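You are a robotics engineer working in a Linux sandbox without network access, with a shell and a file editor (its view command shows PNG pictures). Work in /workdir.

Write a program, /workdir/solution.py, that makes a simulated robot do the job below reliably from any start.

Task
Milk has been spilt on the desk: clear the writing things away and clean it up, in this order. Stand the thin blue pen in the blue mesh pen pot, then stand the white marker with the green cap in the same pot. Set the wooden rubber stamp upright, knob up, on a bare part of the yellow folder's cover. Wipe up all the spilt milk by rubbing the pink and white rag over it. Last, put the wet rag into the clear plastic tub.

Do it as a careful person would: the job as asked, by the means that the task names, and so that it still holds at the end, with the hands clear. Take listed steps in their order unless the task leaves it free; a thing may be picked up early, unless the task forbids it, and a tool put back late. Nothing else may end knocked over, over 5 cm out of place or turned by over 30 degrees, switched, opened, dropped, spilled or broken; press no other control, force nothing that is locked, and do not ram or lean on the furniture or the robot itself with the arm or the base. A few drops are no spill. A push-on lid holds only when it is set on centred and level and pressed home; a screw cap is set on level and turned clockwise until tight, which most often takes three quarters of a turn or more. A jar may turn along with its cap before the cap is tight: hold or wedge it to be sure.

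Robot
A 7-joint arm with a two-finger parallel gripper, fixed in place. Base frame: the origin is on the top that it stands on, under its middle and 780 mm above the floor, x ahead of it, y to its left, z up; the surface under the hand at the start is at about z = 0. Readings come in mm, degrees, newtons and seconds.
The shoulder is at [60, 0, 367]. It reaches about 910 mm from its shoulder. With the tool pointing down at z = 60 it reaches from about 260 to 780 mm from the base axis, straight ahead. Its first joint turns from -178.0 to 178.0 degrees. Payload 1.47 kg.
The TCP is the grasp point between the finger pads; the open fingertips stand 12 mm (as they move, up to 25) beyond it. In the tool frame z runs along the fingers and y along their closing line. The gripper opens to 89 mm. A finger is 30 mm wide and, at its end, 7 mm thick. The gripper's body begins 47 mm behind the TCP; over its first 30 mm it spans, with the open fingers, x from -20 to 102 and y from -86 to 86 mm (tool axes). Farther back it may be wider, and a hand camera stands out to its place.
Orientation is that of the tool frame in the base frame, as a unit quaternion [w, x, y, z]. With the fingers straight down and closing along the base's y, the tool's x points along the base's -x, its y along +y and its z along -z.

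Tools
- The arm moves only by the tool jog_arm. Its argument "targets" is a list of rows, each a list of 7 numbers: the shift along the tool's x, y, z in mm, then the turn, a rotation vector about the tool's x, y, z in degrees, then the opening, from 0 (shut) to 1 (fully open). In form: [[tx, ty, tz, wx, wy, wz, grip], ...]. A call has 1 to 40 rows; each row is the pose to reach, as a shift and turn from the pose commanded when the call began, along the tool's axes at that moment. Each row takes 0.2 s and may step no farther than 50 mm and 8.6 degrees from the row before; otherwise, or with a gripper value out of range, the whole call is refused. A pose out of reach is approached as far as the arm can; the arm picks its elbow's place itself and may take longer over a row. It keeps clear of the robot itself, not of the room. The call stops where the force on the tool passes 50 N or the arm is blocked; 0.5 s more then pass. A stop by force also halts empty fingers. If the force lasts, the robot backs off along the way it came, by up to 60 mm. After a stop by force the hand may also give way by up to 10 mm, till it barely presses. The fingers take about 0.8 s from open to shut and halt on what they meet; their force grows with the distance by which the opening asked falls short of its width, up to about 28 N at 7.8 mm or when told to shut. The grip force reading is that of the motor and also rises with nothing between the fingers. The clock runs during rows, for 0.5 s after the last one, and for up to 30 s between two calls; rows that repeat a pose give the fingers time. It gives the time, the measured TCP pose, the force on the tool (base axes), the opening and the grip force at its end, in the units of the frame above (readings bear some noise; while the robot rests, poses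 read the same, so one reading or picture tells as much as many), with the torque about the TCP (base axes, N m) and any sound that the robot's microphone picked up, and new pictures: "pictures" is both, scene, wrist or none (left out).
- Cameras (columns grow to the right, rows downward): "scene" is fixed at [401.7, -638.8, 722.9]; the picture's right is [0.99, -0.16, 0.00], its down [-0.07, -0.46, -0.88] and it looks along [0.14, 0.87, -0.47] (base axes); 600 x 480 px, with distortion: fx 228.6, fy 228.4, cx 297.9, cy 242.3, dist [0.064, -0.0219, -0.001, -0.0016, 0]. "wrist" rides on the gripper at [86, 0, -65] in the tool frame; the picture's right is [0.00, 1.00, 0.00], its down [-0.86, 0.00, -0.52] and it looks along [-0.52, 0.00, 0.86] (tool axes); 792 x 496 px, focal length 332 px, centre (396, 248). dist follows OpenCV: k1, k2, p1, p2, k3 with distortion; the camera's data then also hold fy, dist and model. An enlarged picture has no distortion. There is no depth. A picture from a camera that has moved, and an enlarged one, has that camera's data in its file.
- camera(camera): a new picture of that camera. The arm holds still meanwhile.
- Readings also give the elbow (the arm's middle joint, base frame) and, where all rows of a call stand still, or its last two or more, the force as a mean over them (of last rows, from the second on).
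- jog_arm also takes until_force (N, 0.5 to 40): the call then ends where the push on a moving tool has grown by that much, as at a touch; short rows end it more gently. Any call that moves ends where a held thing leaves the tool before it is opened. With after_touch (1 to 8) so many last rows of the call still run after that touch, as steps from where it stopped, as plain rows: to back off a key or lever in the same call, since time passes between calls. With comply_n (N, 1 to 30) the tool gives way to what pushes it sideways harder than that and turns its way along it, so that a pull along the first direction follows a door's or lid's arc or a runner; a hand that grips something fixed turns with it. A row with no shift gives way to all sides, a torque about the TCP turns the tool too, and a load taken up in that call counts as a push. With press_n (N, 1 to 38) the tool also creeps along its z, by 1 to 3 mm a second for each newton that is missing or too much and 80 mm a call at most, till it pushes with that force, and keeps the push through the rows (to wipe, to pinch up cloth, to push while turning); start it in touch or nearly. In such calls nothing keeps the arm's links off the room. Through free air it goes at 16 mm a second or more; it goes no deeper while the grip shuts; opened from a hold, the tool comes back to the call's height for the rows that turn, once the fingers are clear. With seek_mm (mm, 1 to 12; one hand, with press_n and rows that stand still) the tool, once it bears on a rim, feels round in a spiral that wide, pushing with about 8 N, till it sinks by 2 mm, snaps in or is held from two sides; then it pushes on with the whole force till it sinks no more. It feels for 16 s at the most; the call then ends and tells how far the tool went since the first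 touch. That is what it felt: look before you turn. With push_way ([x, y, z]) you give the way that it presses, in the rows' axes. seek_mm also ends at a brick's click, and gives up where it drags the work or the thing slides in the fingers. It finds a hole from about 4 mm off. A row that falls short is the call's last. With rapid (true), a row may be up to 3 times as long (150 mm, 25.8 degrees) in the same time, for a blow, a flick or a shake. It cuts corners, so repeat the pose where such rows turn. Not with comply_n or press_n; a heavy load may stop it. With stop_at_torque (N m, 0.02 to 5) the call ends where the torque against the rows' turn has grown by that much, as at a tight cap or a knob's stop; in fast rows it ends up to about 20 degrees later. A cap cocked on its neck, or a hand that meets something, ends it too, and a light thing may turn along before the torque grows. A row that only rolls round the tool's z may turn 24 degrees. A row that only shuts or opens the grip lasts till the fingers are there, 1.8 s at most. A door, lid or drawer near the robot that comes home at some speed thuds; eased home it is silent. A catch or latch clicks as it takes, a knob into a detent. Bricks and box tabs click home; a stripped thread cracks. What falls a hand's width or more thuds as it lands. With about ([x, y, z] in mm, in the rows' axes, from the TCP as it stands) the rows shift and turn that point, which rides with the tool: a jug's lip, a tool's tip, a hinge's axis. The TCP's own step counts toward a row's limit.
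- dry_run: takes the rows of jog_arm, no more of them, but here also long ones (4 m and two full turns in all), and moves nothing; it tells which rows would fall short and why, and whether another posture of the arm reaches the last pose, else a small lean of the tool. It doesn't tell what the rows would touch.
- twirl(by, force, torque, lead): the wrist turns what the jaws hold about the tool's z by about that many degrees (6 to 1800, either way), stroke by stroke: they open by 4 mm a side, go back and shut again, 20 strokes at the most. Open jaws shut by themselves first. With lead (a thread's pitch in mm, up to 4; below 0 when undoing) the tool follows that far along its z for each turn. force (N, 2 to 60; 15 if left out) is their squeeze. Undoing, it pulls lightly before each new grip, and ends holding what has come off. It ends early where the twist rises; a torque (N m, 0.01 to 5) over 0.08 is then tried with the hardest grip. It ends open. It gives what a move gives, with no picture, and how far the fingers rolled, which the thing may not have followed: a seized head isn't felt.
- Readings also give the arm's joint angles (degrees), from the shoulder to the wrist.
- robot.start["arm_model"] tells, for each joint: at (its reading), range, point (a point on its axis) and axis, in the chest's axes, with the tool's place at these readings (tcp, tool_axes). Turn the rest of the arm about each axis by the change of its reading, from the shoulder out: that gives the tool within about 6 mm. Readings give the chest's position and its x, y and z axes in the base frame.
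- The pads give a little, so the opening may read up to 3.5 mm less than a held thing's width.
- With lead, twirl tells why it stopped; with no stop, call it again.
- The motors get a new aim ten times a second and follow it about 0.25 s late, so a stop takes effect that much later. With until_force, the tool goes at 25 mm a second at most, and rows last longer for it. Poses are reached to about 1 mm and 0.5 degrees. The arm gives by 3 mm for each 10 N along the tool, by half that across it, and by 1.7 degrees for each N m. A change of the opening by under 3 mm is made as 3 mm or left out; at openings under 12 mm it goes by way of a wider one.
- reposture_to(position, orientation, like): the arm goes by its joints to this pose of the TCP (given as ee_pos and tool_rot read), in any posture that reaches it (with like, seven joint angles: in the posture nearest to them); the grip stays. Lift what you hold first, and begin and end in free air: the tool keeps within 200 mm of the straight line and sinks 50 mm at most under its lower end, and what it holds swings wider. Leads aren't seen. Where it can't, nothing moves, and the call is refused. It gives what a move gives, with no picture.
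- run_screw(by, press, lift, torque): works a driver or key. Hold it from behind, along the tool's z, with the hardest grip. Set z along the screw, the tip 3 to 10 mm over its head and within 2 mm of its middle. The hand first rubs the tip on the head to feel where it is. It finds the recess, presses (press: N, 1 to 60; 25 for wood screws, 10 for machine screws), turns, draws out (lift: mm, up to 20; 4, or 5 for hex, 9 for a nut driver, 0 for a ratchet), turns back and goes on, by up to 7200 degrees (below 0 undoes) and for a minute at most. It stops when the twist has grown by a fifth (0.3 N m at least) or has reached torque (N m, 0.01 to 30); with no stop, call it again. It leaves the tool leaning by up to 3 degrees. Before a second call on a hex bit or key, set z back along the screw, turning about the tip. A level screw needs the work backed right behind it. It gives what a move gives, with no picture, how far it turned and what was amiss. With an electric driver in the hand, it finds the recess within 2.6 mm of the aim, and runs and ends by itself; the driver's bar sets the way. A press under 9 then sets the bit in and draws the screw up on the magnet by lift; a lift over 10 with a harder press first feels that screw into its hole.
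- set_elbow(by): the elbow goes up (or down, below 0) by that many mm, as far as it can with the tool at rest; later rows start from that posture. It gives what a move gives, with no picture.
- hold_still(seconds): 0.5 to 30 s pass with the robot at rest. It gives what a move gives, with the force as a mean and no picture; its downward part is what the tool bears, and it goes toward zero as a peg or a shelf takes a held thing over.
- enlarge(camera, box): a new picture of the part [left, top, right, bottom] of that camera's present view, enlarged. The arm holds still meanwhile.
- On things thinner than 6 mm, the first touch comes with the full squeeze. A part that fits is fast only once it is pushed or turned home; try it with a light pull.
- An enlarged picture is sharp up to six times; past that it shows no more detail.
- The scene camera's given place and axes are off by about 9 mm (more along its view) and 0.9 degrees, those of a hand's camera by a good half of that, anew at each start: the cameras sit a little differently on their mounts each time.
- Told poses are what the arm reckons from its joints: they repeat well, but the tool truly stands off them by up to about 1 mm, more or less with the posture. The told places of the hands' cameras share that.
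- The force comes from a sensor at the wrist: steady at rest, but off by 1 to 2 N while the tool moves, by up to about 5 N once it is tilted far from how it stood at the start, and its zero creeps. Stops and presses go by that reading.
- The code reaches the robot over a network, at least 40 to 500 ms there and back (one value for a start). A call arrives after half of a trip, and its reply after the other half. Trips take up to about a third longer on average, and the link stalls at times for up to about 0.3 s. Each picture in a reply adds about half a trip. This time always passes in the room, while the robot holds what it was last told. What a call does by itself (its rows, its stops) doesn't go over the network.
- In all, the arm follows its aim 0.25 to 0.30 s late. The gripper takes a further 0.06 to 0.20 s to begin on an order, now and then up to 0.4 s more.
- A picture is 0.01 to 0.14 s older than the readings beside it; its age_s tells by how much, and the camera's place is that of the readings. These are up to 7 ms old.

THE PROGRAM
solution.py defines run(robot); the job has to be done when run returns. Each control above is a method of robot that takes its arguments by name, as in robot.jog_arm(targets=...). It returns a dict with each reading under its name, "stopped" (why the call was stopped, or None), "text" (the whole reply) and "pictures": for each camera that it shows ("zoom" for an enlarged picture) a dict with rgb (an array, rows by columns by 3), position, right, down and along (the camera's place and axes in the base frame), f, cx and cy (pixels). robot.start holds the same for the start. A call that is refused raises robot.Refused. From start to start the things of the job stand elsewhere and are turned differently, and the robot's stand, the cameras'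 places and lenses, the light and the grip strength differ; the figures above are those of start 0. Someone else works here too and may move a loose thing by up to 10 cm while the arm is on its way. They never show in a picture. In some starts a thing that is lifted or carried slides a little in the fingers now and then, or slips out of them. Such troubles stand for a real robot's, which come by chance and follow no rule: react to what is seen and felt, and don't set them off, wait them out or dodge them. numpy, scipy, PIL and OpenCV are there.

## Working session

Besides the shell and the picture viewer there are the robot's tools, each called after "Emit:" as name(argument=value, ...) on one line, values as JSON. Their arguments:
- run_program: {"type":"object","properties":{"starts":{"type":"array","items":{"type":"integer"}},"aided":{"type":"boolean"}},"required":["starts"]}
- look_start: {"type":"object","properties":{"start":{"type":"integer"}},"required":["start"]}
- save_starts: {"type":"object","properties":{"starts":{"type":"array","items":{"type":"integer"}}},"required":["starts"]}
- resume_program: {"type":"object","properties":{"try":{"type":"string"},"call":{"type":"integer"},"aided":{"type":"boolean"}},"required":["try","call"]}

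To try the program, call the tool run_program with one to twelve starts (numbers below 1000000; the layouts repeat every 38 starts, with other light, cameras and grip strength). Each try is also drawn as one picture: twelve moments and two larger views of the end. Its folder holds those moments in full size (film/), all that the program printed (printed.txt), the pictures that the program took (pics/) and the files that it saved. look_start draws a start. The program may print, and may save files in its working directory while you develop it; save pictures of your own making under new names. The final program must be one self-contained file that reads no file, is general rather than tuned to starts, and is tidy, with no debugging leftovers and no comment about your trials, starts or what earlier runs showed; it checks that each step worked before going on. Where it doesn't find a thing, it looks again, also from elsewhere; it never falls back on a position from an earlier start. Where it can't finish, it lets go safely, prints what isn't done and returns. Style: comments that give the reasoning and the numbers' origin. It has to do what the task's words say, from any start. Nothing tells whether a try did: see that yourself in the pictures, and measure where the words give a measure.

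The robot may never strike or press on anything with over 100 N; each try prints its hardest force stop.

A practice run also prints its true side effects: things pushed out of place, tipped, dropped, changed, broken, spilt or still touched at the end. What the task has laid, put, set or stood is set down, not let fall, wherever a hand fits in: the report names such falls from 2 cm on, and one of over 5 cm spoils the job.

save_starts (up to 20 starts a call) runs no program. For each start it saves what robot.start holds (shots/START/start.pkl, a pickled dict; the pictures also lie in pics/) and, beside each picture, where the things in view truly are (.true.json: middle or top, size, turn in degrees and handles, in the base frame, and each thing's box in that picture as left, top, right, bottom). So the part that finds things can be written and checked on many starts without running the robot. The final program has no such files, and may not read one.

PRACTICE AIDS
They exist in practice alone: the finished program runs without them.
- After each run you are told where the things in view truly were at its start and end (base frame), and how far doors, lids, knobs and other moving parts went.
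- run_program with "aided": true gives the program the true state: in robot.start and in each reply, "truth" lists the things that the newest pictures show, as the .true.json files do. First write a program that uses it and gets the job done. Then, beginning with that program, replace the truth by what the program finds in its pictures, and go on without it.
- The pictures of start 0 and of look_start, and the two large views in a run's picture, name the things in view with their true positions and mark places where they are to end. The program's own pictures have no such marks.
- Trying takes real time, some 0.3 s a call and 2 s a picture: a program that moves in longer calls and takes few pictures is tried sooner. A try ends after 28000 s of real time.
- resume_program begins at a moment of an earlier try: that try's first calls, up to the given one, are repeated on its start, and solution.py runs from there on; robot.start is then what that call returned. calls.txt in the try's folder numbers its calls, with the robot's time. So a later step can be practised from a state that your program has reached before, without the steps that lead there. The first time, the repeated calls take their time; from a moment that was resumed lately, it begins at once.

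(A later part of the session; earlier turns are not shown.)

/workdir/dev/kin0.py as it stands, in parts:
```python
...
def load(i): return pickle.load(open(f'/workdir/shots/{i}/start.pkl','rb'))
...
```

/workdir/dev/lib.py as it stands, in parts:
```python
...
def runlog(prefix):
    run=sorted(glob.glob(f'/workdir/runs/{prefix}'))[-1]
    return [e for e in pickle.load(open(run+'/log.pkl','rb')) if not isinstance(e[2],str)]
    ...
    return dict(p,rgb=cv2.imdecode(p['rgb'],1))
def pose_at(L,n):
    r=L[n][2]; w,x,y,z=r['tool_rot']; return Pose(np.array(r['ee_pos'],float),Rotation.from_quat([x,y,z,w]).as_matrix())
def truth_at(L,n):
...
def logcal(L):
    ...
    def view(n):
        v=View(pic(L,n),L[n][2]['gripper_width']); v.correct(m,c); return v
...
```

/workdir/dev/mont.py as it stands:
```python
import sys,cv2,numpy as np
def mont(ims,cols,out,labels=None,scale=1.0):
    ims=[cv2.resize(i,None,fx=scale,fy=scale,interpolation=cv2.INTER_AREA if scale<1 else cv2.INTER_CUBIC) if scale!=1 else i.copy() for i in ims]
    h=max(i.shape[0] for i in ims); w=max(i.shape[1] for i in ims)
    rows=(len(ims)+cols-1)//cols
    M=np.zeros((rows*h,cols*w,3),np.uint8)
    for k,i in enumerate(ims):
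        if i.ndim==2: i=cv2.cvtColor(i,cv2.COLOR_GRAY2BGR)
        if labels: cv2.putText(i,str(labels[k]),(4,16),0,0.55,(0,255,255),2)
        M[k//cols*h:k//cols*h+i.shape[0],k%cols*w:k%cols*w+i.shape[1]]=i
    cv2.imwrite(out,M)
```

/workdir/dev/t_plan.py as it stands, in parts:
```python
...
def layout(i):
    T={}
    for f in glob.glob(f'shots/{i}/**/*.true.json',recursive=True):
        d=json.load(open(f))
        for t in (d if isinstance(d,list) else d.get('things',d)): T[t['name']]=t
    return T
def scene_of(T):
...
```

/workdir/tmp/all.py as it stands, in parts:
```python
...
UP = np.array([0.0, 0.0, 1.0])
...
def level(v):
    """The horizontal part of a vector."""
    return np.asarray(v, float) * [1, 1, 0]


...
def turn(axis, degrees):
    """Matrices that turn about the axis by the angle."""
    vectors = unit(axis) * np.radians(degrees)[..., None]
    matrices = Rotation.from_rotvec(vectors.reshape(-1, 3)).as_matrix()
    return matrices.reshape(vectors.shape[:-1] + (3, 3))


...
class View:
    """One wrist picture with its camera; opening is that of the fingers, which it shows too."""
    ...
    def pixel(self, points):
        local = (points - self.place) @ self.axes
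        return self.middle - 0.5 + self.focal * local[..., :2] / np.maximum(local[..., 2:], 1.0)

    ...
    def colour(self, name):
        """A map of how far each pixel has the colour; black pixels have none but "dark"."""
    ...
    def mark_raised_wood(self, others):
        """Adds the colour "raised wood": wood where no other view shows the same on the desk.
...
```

View /workdir/tmp/a.png

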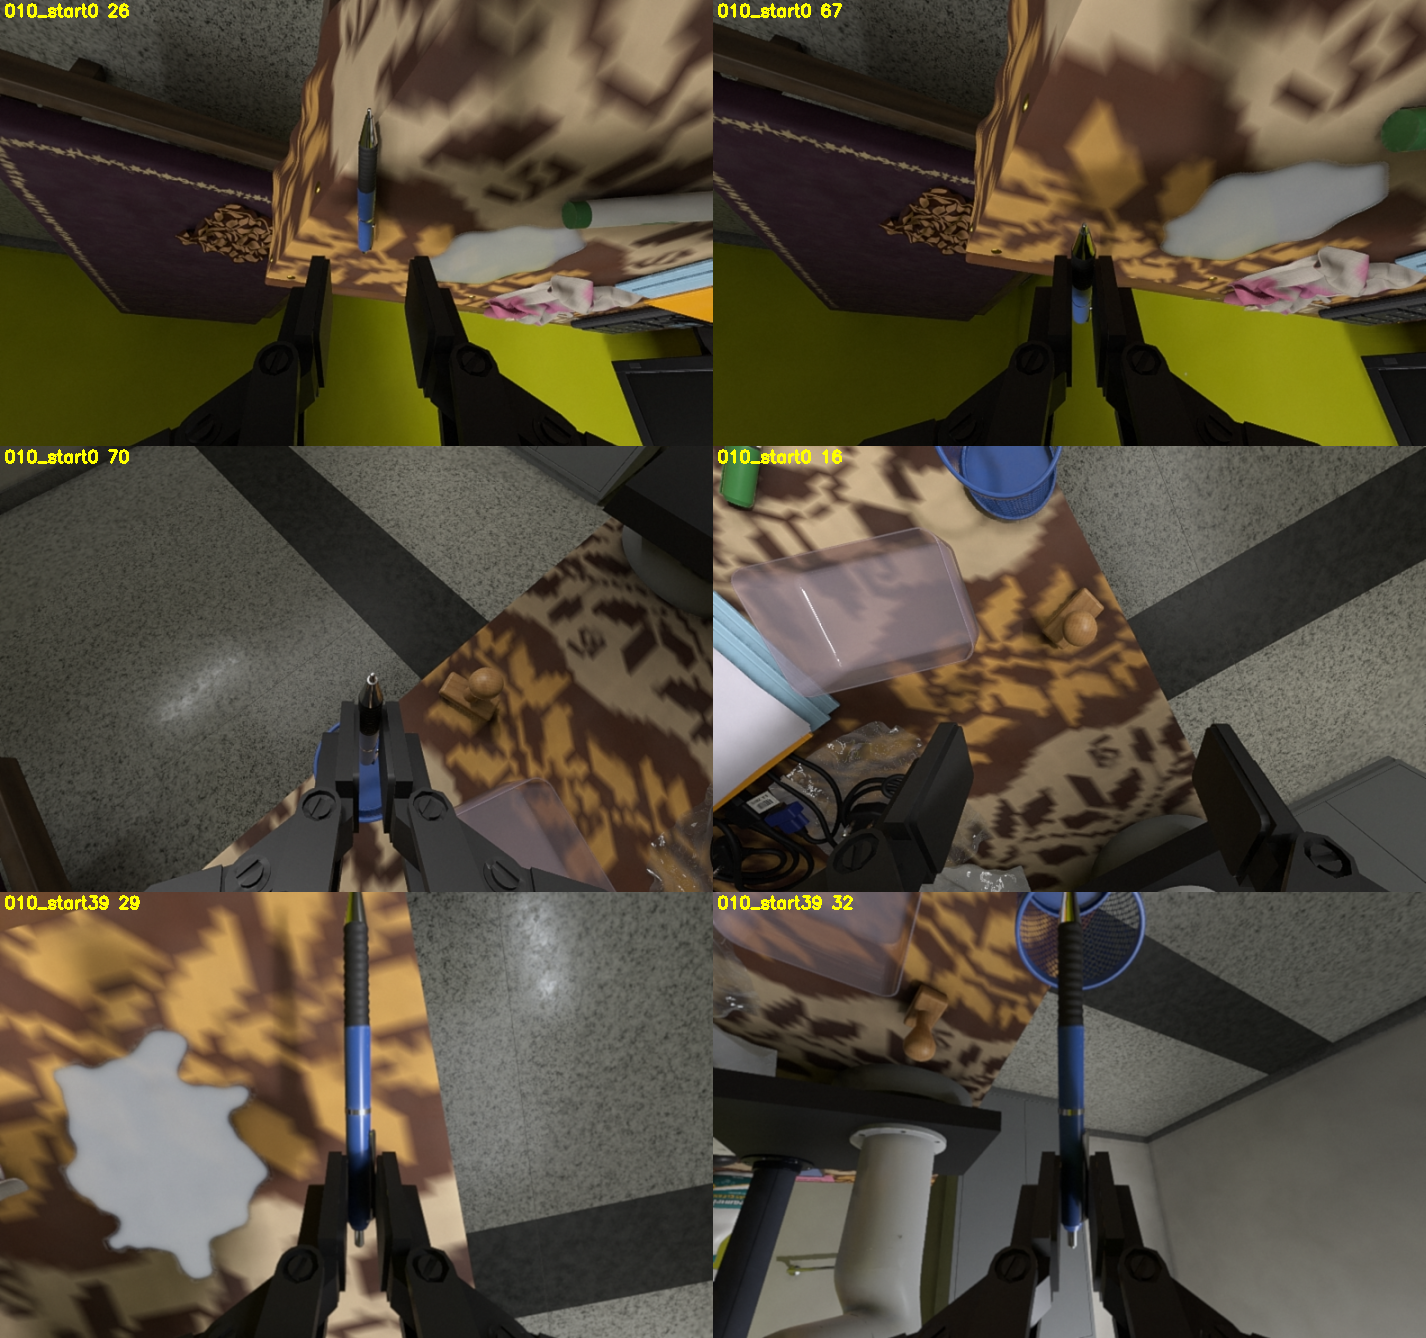

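```bash
cd /workdir && cat > tmp/sc.py <<'EOF'
import sys; sys.path.insert(0,'dev')
from t_plan import *
for i in range(38):
    s=pickle.load(open(f'shots/{i}/start.pkl','rb')); p=s['pictures']['scene']; T=layout(i); f=T['yellow folder']
    D=turn(UP,f['yaw']-6)
    print(i,(np.array(p['position'])-level(f['centre']))@D+[553,370,0],np.array(p['along'])@D,round(p['f']),p['rgb'].shape[:2],'desk',round(f['yaw']-6))
print(p.keys())
EOF
python3 tmp/sc.py; ls runs/*/pics/*zoom*.png | head -30; cat $(ls runs/*/pics/*zoom*.json | head -1)
```

```text
0 [ 351.7 -638.8  722.9] [ 0.14  0.87 -0.47] 229 (480, 600) desk 0
1 [ 225.2 -491.3  721.1] [ 0.41  0.68 -0.61] 292 (480, 600) desk 0
2 [224.2 489.9 561.1] [ 0.25 -0.61 -0.76] 241 (480, 600) desk 0
3 [631.28 -71.45 717.2 ] [-0.41 -0.02 -0.91] 221 (480, 600) desk -45
4 [ 686.86 -174.4   558.  ] [-0.49  0.22 -0.84] 225 (480, 600) desk -45
5 [ 402.4 -491.5  724.4] [ 0.19  0.66 -0.72] 285 (480, 600) desk 0
6 [ 401.2 -638.7  563.1] [ 0.1   0.89 -0.45] 280 (480, 600) desk 0
7 [ 686.78 -174.9   718.  ] [-0.49  0.19 -0.85] 266 (480, 600) desk -45
8 [ 396.6 -492.   724.3] [-0.27  0.62 -0.73] 245 (480, 600) desk 0
9 [ 170.1 -637.9  564.8] [ 0.01  0.95 -0.31] 270 (480, 600) desk 0
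10 [633.89 -66.99 717.  ] [-0.19  0.33 -0.93] 289 (480, 600) desk -45
11 [  54.5 -491.4  560.5] [ 0.35  0.67 -0.65] 255 (480, 600) desk 0
12 [ 170.8 -641.5  719.3] [ 0.07  0.67 -0.74] 274 (480, 600) desk 0
13 [176.9 494.7 719.4] [ 0.54 -0.41 -0.74] 231 (480, 600) desk 0
14 [ 172.  -640.1  721. ] [ 0.15  0.78 -0.61] 233 (480, 600) desk 0
15 [ 225.9 -491.7  561.1] [ 0.46  0.65 -0.6 ] 286 (480, 600) desk 0
16 [ 220.  -637.6  562.7] [-0.    0.9  -0.44] 266 (480, 600) desk 0
17 [ 397.1 -643.5  718.2] [-0.23  0.5  -0.83] 232 (480, 600) desk 0
18 [  5.8 492.6 724.9] [ 0.45 -0.57 -0.68] 285 (480, 600) desk 0
19 [ 609.21 -296.59  560.8 ] [-0.47  0.62 -0.63] 222 (480, 600) desk -45
20 [223.2 492.6 718.9] [ 0.25 -0.58 -0.78] 248 (480, 600) desk 0
21 [ 222.1 -640.   561.2] [ 0.16  0.79 -0.6 ] 261 (480, 600) desk 0
22 [ 406.6 -492.5  720.9] [ 0.51  0.59 -0.62] 260 (480, 600) desk 0
23 [ 224.9 -639.6  728.1] [ 0.38  0.82 -0.43] 253 (480, 600) desk 0
24 [   8.2 -495.   720.4] [ 0.64  0.39 -0.66] 274 (480, 600) desk 0
25 [ 397.5 -489.2  562.4] [-0.2   0.84 -0.5 ] 260 (480, 600) desk 0
26 [  50.8 -640.1  720.7] [ 0.06  0.77 -0.63] 301 (480, 600) desk 0
27 [ 347.  -641.3  720.1] [-0.24  0.69 -0.69] 235 (480, 600) desk 0
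28 [ -63.17 -629.14  722.1 ] [ 0.59  0.61 -0.53] 252 (480, 600) desk 45
29 [ 352.6 -638.1  565. ] [ 0.21  0.93 -0.31] 278 (480, 600) desk 0
30 [  58.5 -642.9  562.4] [ 0.66  0.56 -0.5 ] 282 (480, 600) desk 0
31 [ 737.06 -173.69  557.8 ] [-0.42  0.28 -0.86] 254 (480, 600) desk -45
32 [ 452.3 -639.3  722.2] [ 0.19  0.84 -0.52] 305 (480, 600) desk 0
33 [ 225.7 -642.3  720.5] [ 0.45  0.6  -0.66] 287 (480, 600) desk 0
34 [ 272.5 -489.3  562.4] [ 0.19  0.84 -0.51] 304 (480, 600) desk 0
35 [ 398.9 -640.8  724.9] [-0.08  0.72 -0.69] 302 (480, 600) desk 0
36 [222.2 490.9 560.1] [ 0.17 -0.71 -0.68] 218 (480, 600) desk 0
37 [ 275.4 -492.   720.6] [ 0.42  0.63 -0.65] 278 (480, 600) desk 0
dict_keys(['position', 'right', 'down', 'along', 'f', 'cx', 'cy', 'fy', 'dist', 'model', 'age_s', 'rgb'])
runs/003_start0/pics/002_zoom.png
runs/003_start0/pics/005_zoom.png
runs/003_start0/pics/007_zoom.png
runs/003_start0/pics/009_zoom.png
runs/003_start0/pics/025_zoom.png
runs/003_start0/pics/026_zoom.png
runs/003_start0/pics/027_zoom.png
runs/004_start0/pics/008_zoom.png
runs/004_start0/pics/011_zoom.png
runs/004_start0/pics/014_zoom.png
runs/004_start0/pics/019_zoom.png
runs/004_start0/pics/022_zoom.png
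runs/005_start0/pics/020_zoom.png
runs/005_start0/pics/024_zoom.png
runs/005_start0/pics/028_zoom.png
runs/005_start0/pics/032_zoom.png
runs/005_start0/pics/037_zoom.png
runs/006_start0/pics/048_zoom.png
runs/006_start0/pics/055_zoom.png
runs/006_start0/pics/061_zoom.png
runs/006_start0/pics/063_zoom.png
runs/006_start0/pics/068_zoom.png
{"position": [401.7, -638.8, 722.9], "right": [0.9876, -0.1568, 0.0], "down": [-0.0733, -0.4618, -0.884], "along": [0.1386, 0.873, -0.4676], "f": 457.5, "cx": 318.3, "cy": 257.7, "age_s": 0.076}
```

```bash
cd /workdir && for f in runs/00[3456]_start0/pics/*zoom.json; do python3 -c "
import json,sys,cv2; d=json.load(open('$f')); print('$f', d['position'], d['f'], d['cx'], d['cy'], cv2.imread('$f'.replace('.json','.png')).shape)"; done | head -24; python3 - <<'EOF'
import sys,cv2; sys.path.insert(0,'/workdir/dev')
from mont import mont
mont([cv2.imread(f'/workdir/runs/003_start0/pics/{n}_zoom.png') for n in ('002','005','025','027')],2,'/workdir/tmp/a.png')
EOF
```

```text
runs/003_start0/pics/002_zoom.json [401.7, -638.8, 722.9] 457.5 318.3 257.7 (479, 600, 3)
runs/003_start0/pics/005_zoom.json [401.7, -638.8, 722.9] 715.2 329.9 236.9 (479, 600, 3)
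runs/003_start0/pics/007_zoom.json [401.7, -638.8, 722.9] 715.2 329.9 236.9 (479, 600, 3)
runs/003_start0/pics/009_zoom.json [401.7, -638.8, 722.9] 715.2 329.9 236.9 (479, 600, 3)
runs/003_start0/pics/025_zoom.json [486.1, 0.7, 365.2] 823.6 386.1 243.0 (496, 792, 3)
runs/003_start0/pics/026_zoom.json [486.2, 0.7, 365.4] 664.2 792.0 496.0 (496, 792, 3)
runs/003_start0/pics/027_zoom.json [486.3, 0.7, 365.4] 332.1 396.0 248.0 (496, 792, 3)
runs/004_start0/pics/008_zoom.json [401.7, -638.8, 722.9] 1864.5 -223.0 -95.2 (479, 600, 3)
runs/004_start0/pics/011_zoom.json [401.7, -638.8, 722.9] 1864.5 -223.0 -95.2 (479, 600, 3)
runs/004_start0/pics/014_zoom.json [401.7, -638.8, 722.9] 1339.7 -86.8 77.8 (479, 600, 3)
runs/004_start0/pics/019_zoom.json [401.7, -638.8, 722.9] 1205.0 -70.3 -113.6 (479, 600, 3)
runs/004_start0/pics/022_zoom.json [401.7, -638.8, 722.9] 1205.0 -70.3 -113.6 (479, 600, 3)
runs/005_start0/pics/020_zoom.json [401.7, -638.8, 722.9] 1205.0 -70.3 -113.6 (479, 600, 3)
runs/005_start0/pics/024_zoom.json [401.7, -638.8, 722.9] 1205.0 -70.3 -113.6 (479, 600, 3)
runs/005_start0/pics/028_zoom.json [401.7, -638.8, 722.9] 1205.0 -70.3 -113.6 (479, 600, 3)
runs/005_start0/pics/032_zoom.json [401.7, -638.8, 722.9] 1205.0 -70.3 -113.6 (479, 600, 3)
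runs/005_start0/pics/037_zoom.json [401.7, -638.8, 722.9] 1205.0 -70.3 -113.6 (479, 600, 3)
runs/006_start0/pics/048_zoom.json [401.7, -638.8, 722.9] 2207.9 -365.8 -408.8 (479, 600, 3)
runs/006_start0/pics/055_zoom.json [401.7, -638.8, 722.9] 2207.9 -365.8 -408.8 (479, 600, 3)
runs/006_start0/pics/061_zoom.json [401.7, -638.8, 722.9] 1537.7 319.1 -172.8 (479, 600, 3)
runs/006_start0/pics/063_zoom.json [401.7, -638.8, 722.9] 1537.7 319.1 -172.8 (479, 600, 3)
runs/006_start0/pics/068_zoom.json [401.7, -638.8, 722.9] 1537.7 319.1 -172.8 (479, 600, 3)
```

View /workdir/tmp/a.png

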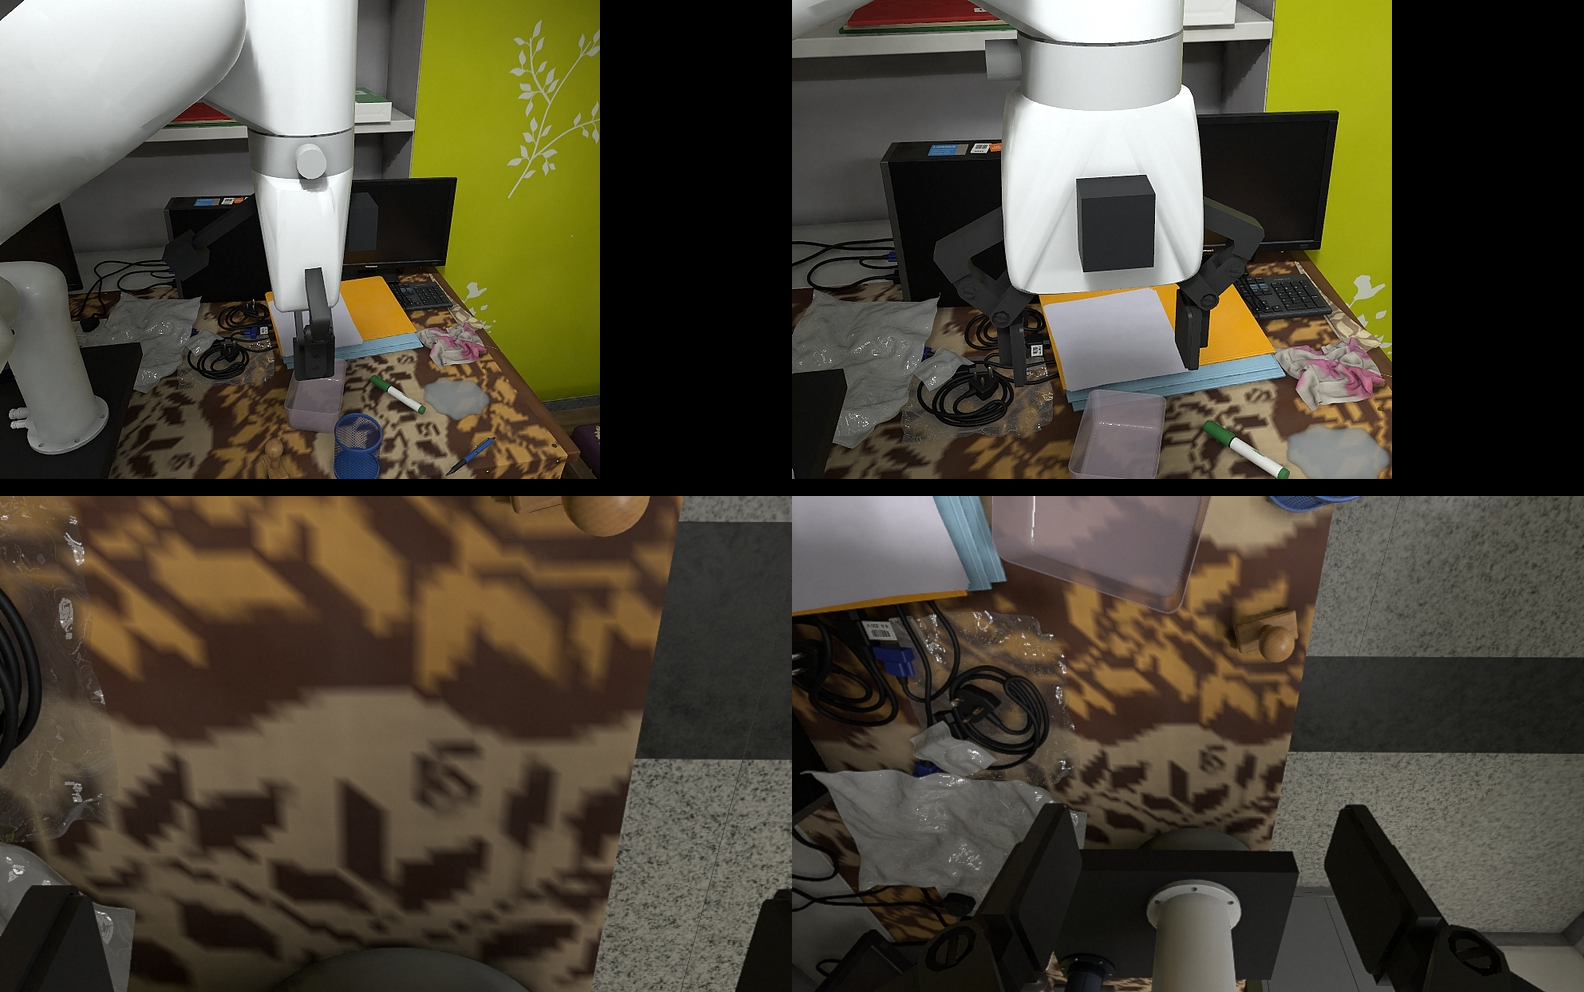

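```bash
cd /workdir && cat > tmp/sc.py <<'EOF'
import sys; sys.path.insert(0,'dev')
from t_plan import *
ims=[]
for i in range(38):
    s=pickle.load(open(f'shots/{i}/start.pkl','rb')); p=s['pictures']['scene']; T=layout(i); S=scene_of(T)
    v=View(p,88.8)
    pts=np.array([T['pen pot']['centre'],T['clear tub']['centre'],S.chart.points[S.milk].mean(0),T['pink rag']['centre'],T['pen']['centre'],T['rubber stamp']['centre']],float)
    print(i,p['model'],np.round(p['dist'],3).tolist(),np.round(v.pixel(pts)).astype(int).tolist())
    if i in (2,3,4,7,10,13,18,19,20,28,31,36): ims.append(p['rgb'][...,::-1].copy())
mont(ims,4,'tmp/a.png',[2,3,4,7,10,13,18,19,20,28,31,36],0.66)
EOF
python3 tmp/sc.py
```

```text
0 radial [0.064, -0.022, -0.001, -0.002, 0.0] [[314, 335], [295, 307], [368, 309], [362, 282], [371, 337], [274, 338]]
1 radial [0.064, -0.022, -0.001, -0.002, 0.0] [[291, 334], [249, 310], [352, 276], [334, 244], [379, 298], [209, 349]]
2 radial [0.064, -0.022, -0.001, -0.002, 0.0] [[246, 215], [326, 245], [199, 213], [149, 243], [255, 195], [378, 272]]
3 radial [0.064, -0.022, -0.001, -0.002, 0.0] [[317, 325], [309, 244], [338, 398], [407, 425], [289, 380], [304, 205]]
4 radial [0.064, -0.022, -0.001, -0.002, 0.0] [[332, 279], [366, 252], [407, 375], [487, 359], [369, 425], [262, 188]]
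5 radial [0.064, -0.022, -0.001, -0.002, 0.0] [[270, 308], [247, 270], [359, 258], [351, 220], [314, 279], [166, 326]]
6 radial [0.064, -0.022, -0.001, -0.002, 0.0] [[290, 319], [288, 291], [388, 297], [382, 265], [338, 329], [218, 320]]
7 radial [0.064, -0.022, -0.001, -0.002, 0.0] [[288, 273], [349, 277], [400, 405], [477, 396], [350, 398], [306, 193]]
8 radial [0.064, -0.022, -0.001, -0.002, 0.0] [[411, 304], [377, 274], [476, 320], [489, 280], [439, 347], [305, 245]]
9 radial [0.064, -0.022, -0.001, -0.002, 0.0] [[446, 348], [385, 334], [490, 347], [471, 312], [444, 387], [297, 330]]
10 radial [0.064, -0.022, -0.001, -0.002, 0.0] [[284, 321], [262, 268], [372, 348], [420, 294], [361, 398], [240, 320]]
11 radial [0.064, -0.022, -0.001, -0.002, 0.0] [[374, 249], [320, 261], [398, 217], [377, 192], [410, 250], [251, 245]]
12 radial [0.064, -0.022, -0.001, -0.002, 0.0] [[408, 222], [354, 218], [438, 223], [431, 192], [460, 246], [323, 230]]
13 radial [0.064, -0.022, -0.001, -0.002, 0.0] [[337, 246], [367, 294], [297, 228], [257, 238], [327, 222], [440, 299]]
14 radial [0.064, -0.022, -0.001, -0.002, 0.0] [[358, 276], [320, 270], [397, 261], [388, 236], [402, 286], [293, 274]]
15 radial [0.064, -0.022, -0.001, -0.002, 0.0] [[303, 255], [226, 274], [337, 240], [315, 211], [365, 268], [239, 309]]
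16 radial [0.064, -0.022, -0.001, -0.002, 0.0] [[397, 320], [369, 292], [468, 305], [455, 273], [462, 322], [291, 298]]
17 radial [0.064, -0.022, -0.001, -0.002, 0.0] [[423, 231], [376, 208], [465, 243], [481, 213], [446, 264], [325, 199]]
18 radial [0.064, -0.022, -0.001, -0.002, 0.0] [[303, 242], [271, 271], [214, 233], [166, 251], [266, 227], [369, 299]]
19 radial [0.064, -0.022, -0.001, -0.002, 0.0] [[283, 332], [339, 341], [450, 391], [484, 340], [442, 443], [255, 284]]
20 radial [0.064, -0.022, -0.001, -0.002, 0.0] [[246, 231], [284, 260], [212, 233], [170, 263], [219, 207], [326, 237]]
21 radial [0.064, -0.022, -0.001, -0.002, 0.0] [[323, 259], [292, 239], [407, 237], [396, 211], [405, 262], [362, 250]]
22 radial [0.064, -0.022, -0.001, -0.002, 0.0] [[215, 355], [190, 320], [276, 286], [260, 255], [293, 314], [170, 373]]
23 radial [0.064, -0.022, -0.001, -0.002, 0.0] [[330, 322], [250, 350], [345, 309], [333, 284], [365, 319], [197, 360]]
24 radial [0.064, -0.022, -0.001, -0.002, 0.0] [[265, 272], [183, 305], [283, 225], [257, 206], [306, 231], [218, 310]]
25 radial [0.064, -0.022, -0.001, -0.002, 0.0] [[398, 356], [301, 301], [490, 348], [486, 302], [460, 382], [352, 354]]
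26 radial [0.064, -0.022, -0.001, -0.002, 0.0] [[436, 293], [399, 261], [491, 268], [478, 234], [470, 288], [338, 288]]
27 radial [0.064, -0.022, -0.001, -0.002, 0.0] [[409, 288], [379, 257], [466, 288], [473, 257], [449, 309], [337, 262]]
28 radial [0.064, -0.022, -0.001, -0.002, 0.0] [[301, 260], [270, 288], [322, 251], [304, 234], [336, 268], [234, 307]]
29 radial [0.064, -0.022, -0.001, -0.002, 0.0] [[325, 358], [194, 363], [377, 337], [367, 305], [367, 373], [243, 339]]
30 radial [0.064, -0.022, -0.001, -0.002, 0.0] [[241, 279], [207, 267], [280, 240], [259, 222], [312, 251], [134, 302]]
31 radial [0.064, -0.022, -0.001, -0.002, 0.0] [[268, 263], [310, 220], [394, 339], [469, 311], [327, 343], [260, 172]]
32 radial [0.064, -0.022, -0.001, -0.002, 0.0] [[300, 320], [233, 326], [347, 314], [343, 278], [360, 339], [210, 363]]
33 radial [0.064, -0.022, -0.001, -0.002, 0.0] [[251, 284], [227, 259], [304, 233], [288, 207], [257, 252], [170, 280]]
34 radial [0.064, -0.022, -0.001, -0.002, 0.0] [[334, 346], [316, 304], [431, 300], [412, 261], [459, 347], [284, 345]]
35 radial [0.064, -0.022, -0.001, -0.002, 0.0] [[326, 282], [338, 250], [438, 270], [442, 233], [422, 299], [244, 258]]
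36 radial [0.064, -0.022, -0.001, -0.002, 0.0] [[252, 225], [248, 267], [179, 249], [129, 283], [217, 241], [285, 242]]
37 radial [0.064, -0.022, -0.001, -0.002, 0.0] [[268, 322], [250, 288], [328, 263], [310, 232], [330, 301], [209, 325]]
```

View /workdir/tmp/a.png

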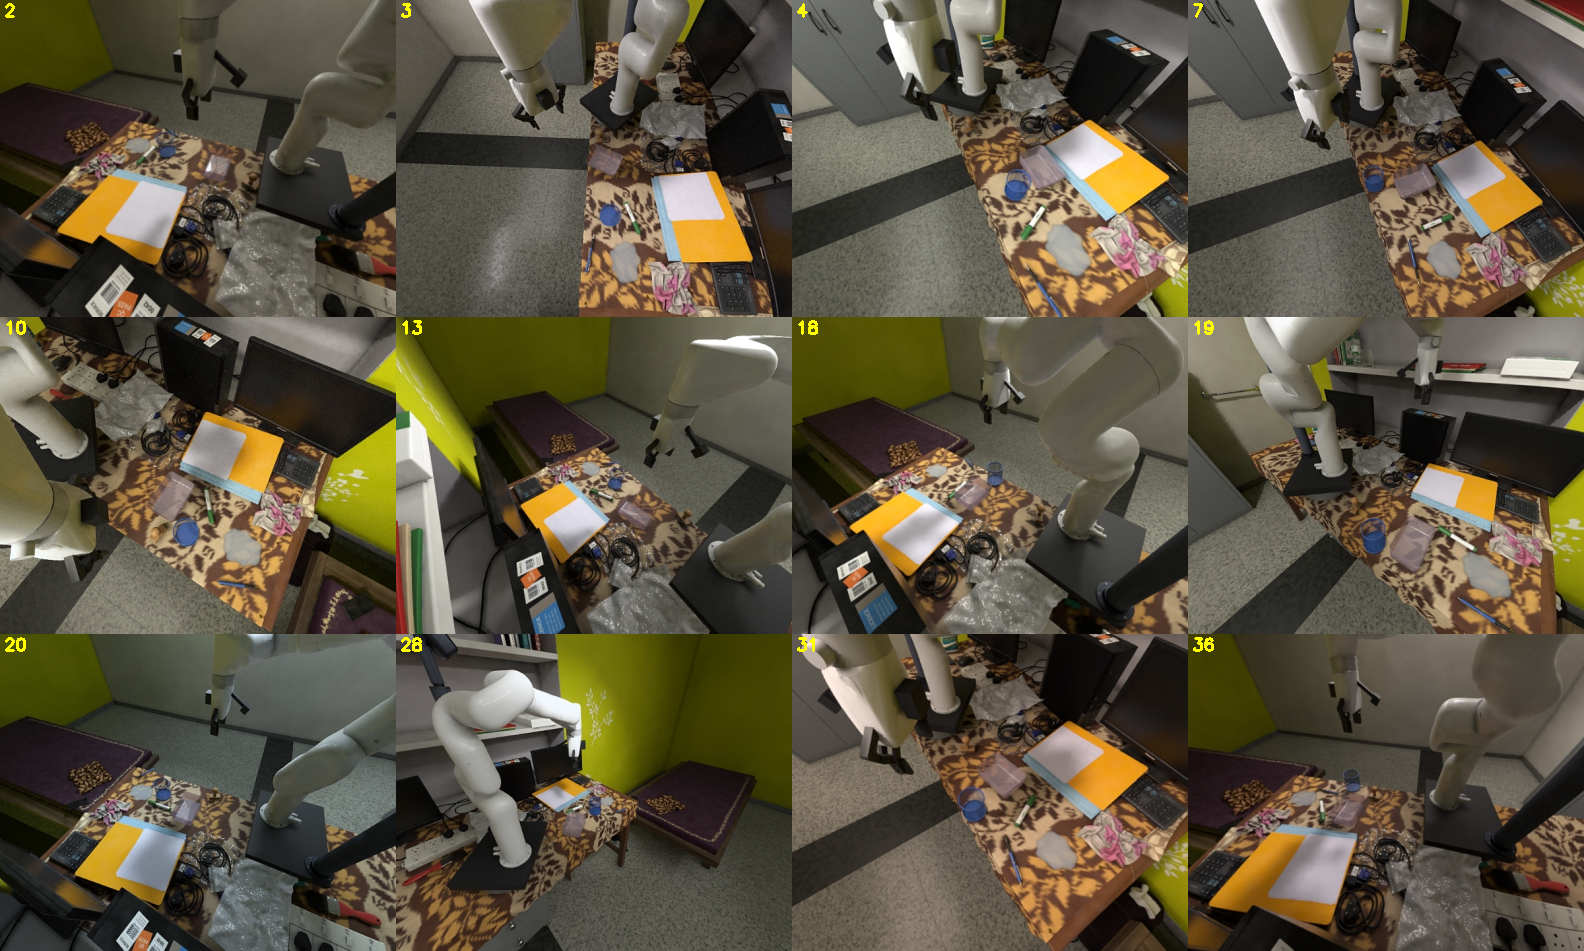

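```bash
cd /workdir && cat > tmp/st.py <<'EOF'
import sys; sys.path.insert(0,'dev')
from lib import *
L=runlog('010_start0'); view,F,first=logcal(L); S=[view(i) for i in first]
ims=[]
for n in (12,16,18,20,22,70):
    v=view(n); v.mark_raised_wood(S); c=np.round(v.pixel(np.array([406,-73,39.]))).astype(int); h=70
    crop=lambda im:cv2.resize(cv2.getRectSubPix(im,(2*h,2*h),tuple(map(float,c))),None,fx=1.8,fy=1.8,interpolation=cv2.INTER_CUBIC)
    lg=v.logs
    ims+=[crop(v.rgb[...,::-1].copy()),crop((v.colour('wood')*255).astype(np.uint8)),crop((v.maps['raised wood']*255).astype(np.uint8)),crop(np.clip((lg[...,0]-v.cast[0])*500,0,255).astype(np.uint8)),crop(np.clip((lg[...,1]-v.cast[1])*300,0,255).astype(np.uint8)),
          crop(np.clip(128+(lg[...,1]-v.cast[1]-2*(lg[...,0]-v.cast[0]))*400,0,255).astype(np.uint8))]
mont(ims,6,'tmp/a.png')
EOF
python3 tmp/st.py
```

```text
Traceback (most recent call last):
  File "/workdir/tmp/st.py", line 3, in <module>
    L=runlog('010_start0'); view,F,first=logcal(L); S=[view(i) for i in first]
                                                       ~~~~^^^
  File "/workdir/dev/lib.py", line 41, in view
    v=View(pic(L,n),L[n][2]['gripper_width']); v.correct(m,c); return v
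                    ~~~~~~~^^^^^^^^^^^^^^^^^
KeyError: 'gripper_width'
```

View /workdir/tmp/a.png

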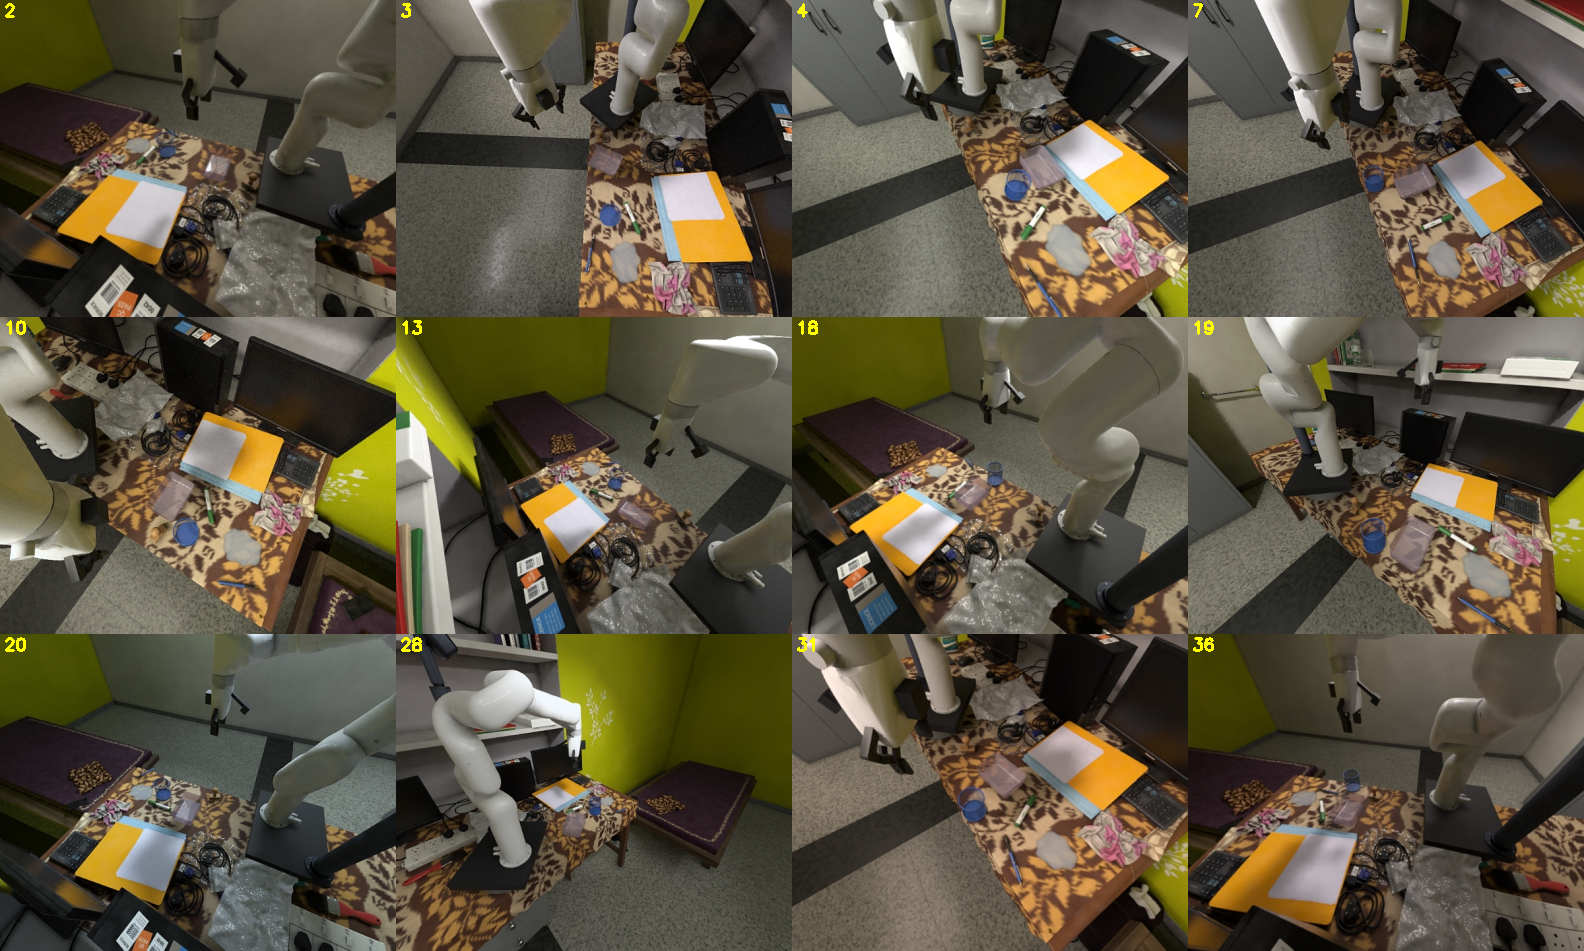

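```bash
cd /workdir && python3 - <<'EOF'
s=open('dev/lib.py').read()
s=s.replace("def pose_at(L,n):\n    r=L[n][2];","def state(L,n):\n    while 'ee_pos' not in L[n][2]: n-=1\n    return L[n][2]\ndef pose_at(L,n):\n    r=state(L,n);")
s=s.replace("L[n][2]['gripper_width']","state(L,n)['gripper_width']")
open('dev/lib.py','w').write(s)
EOF
python3 tmp/st.py && echo ok
```

```text
ok
```

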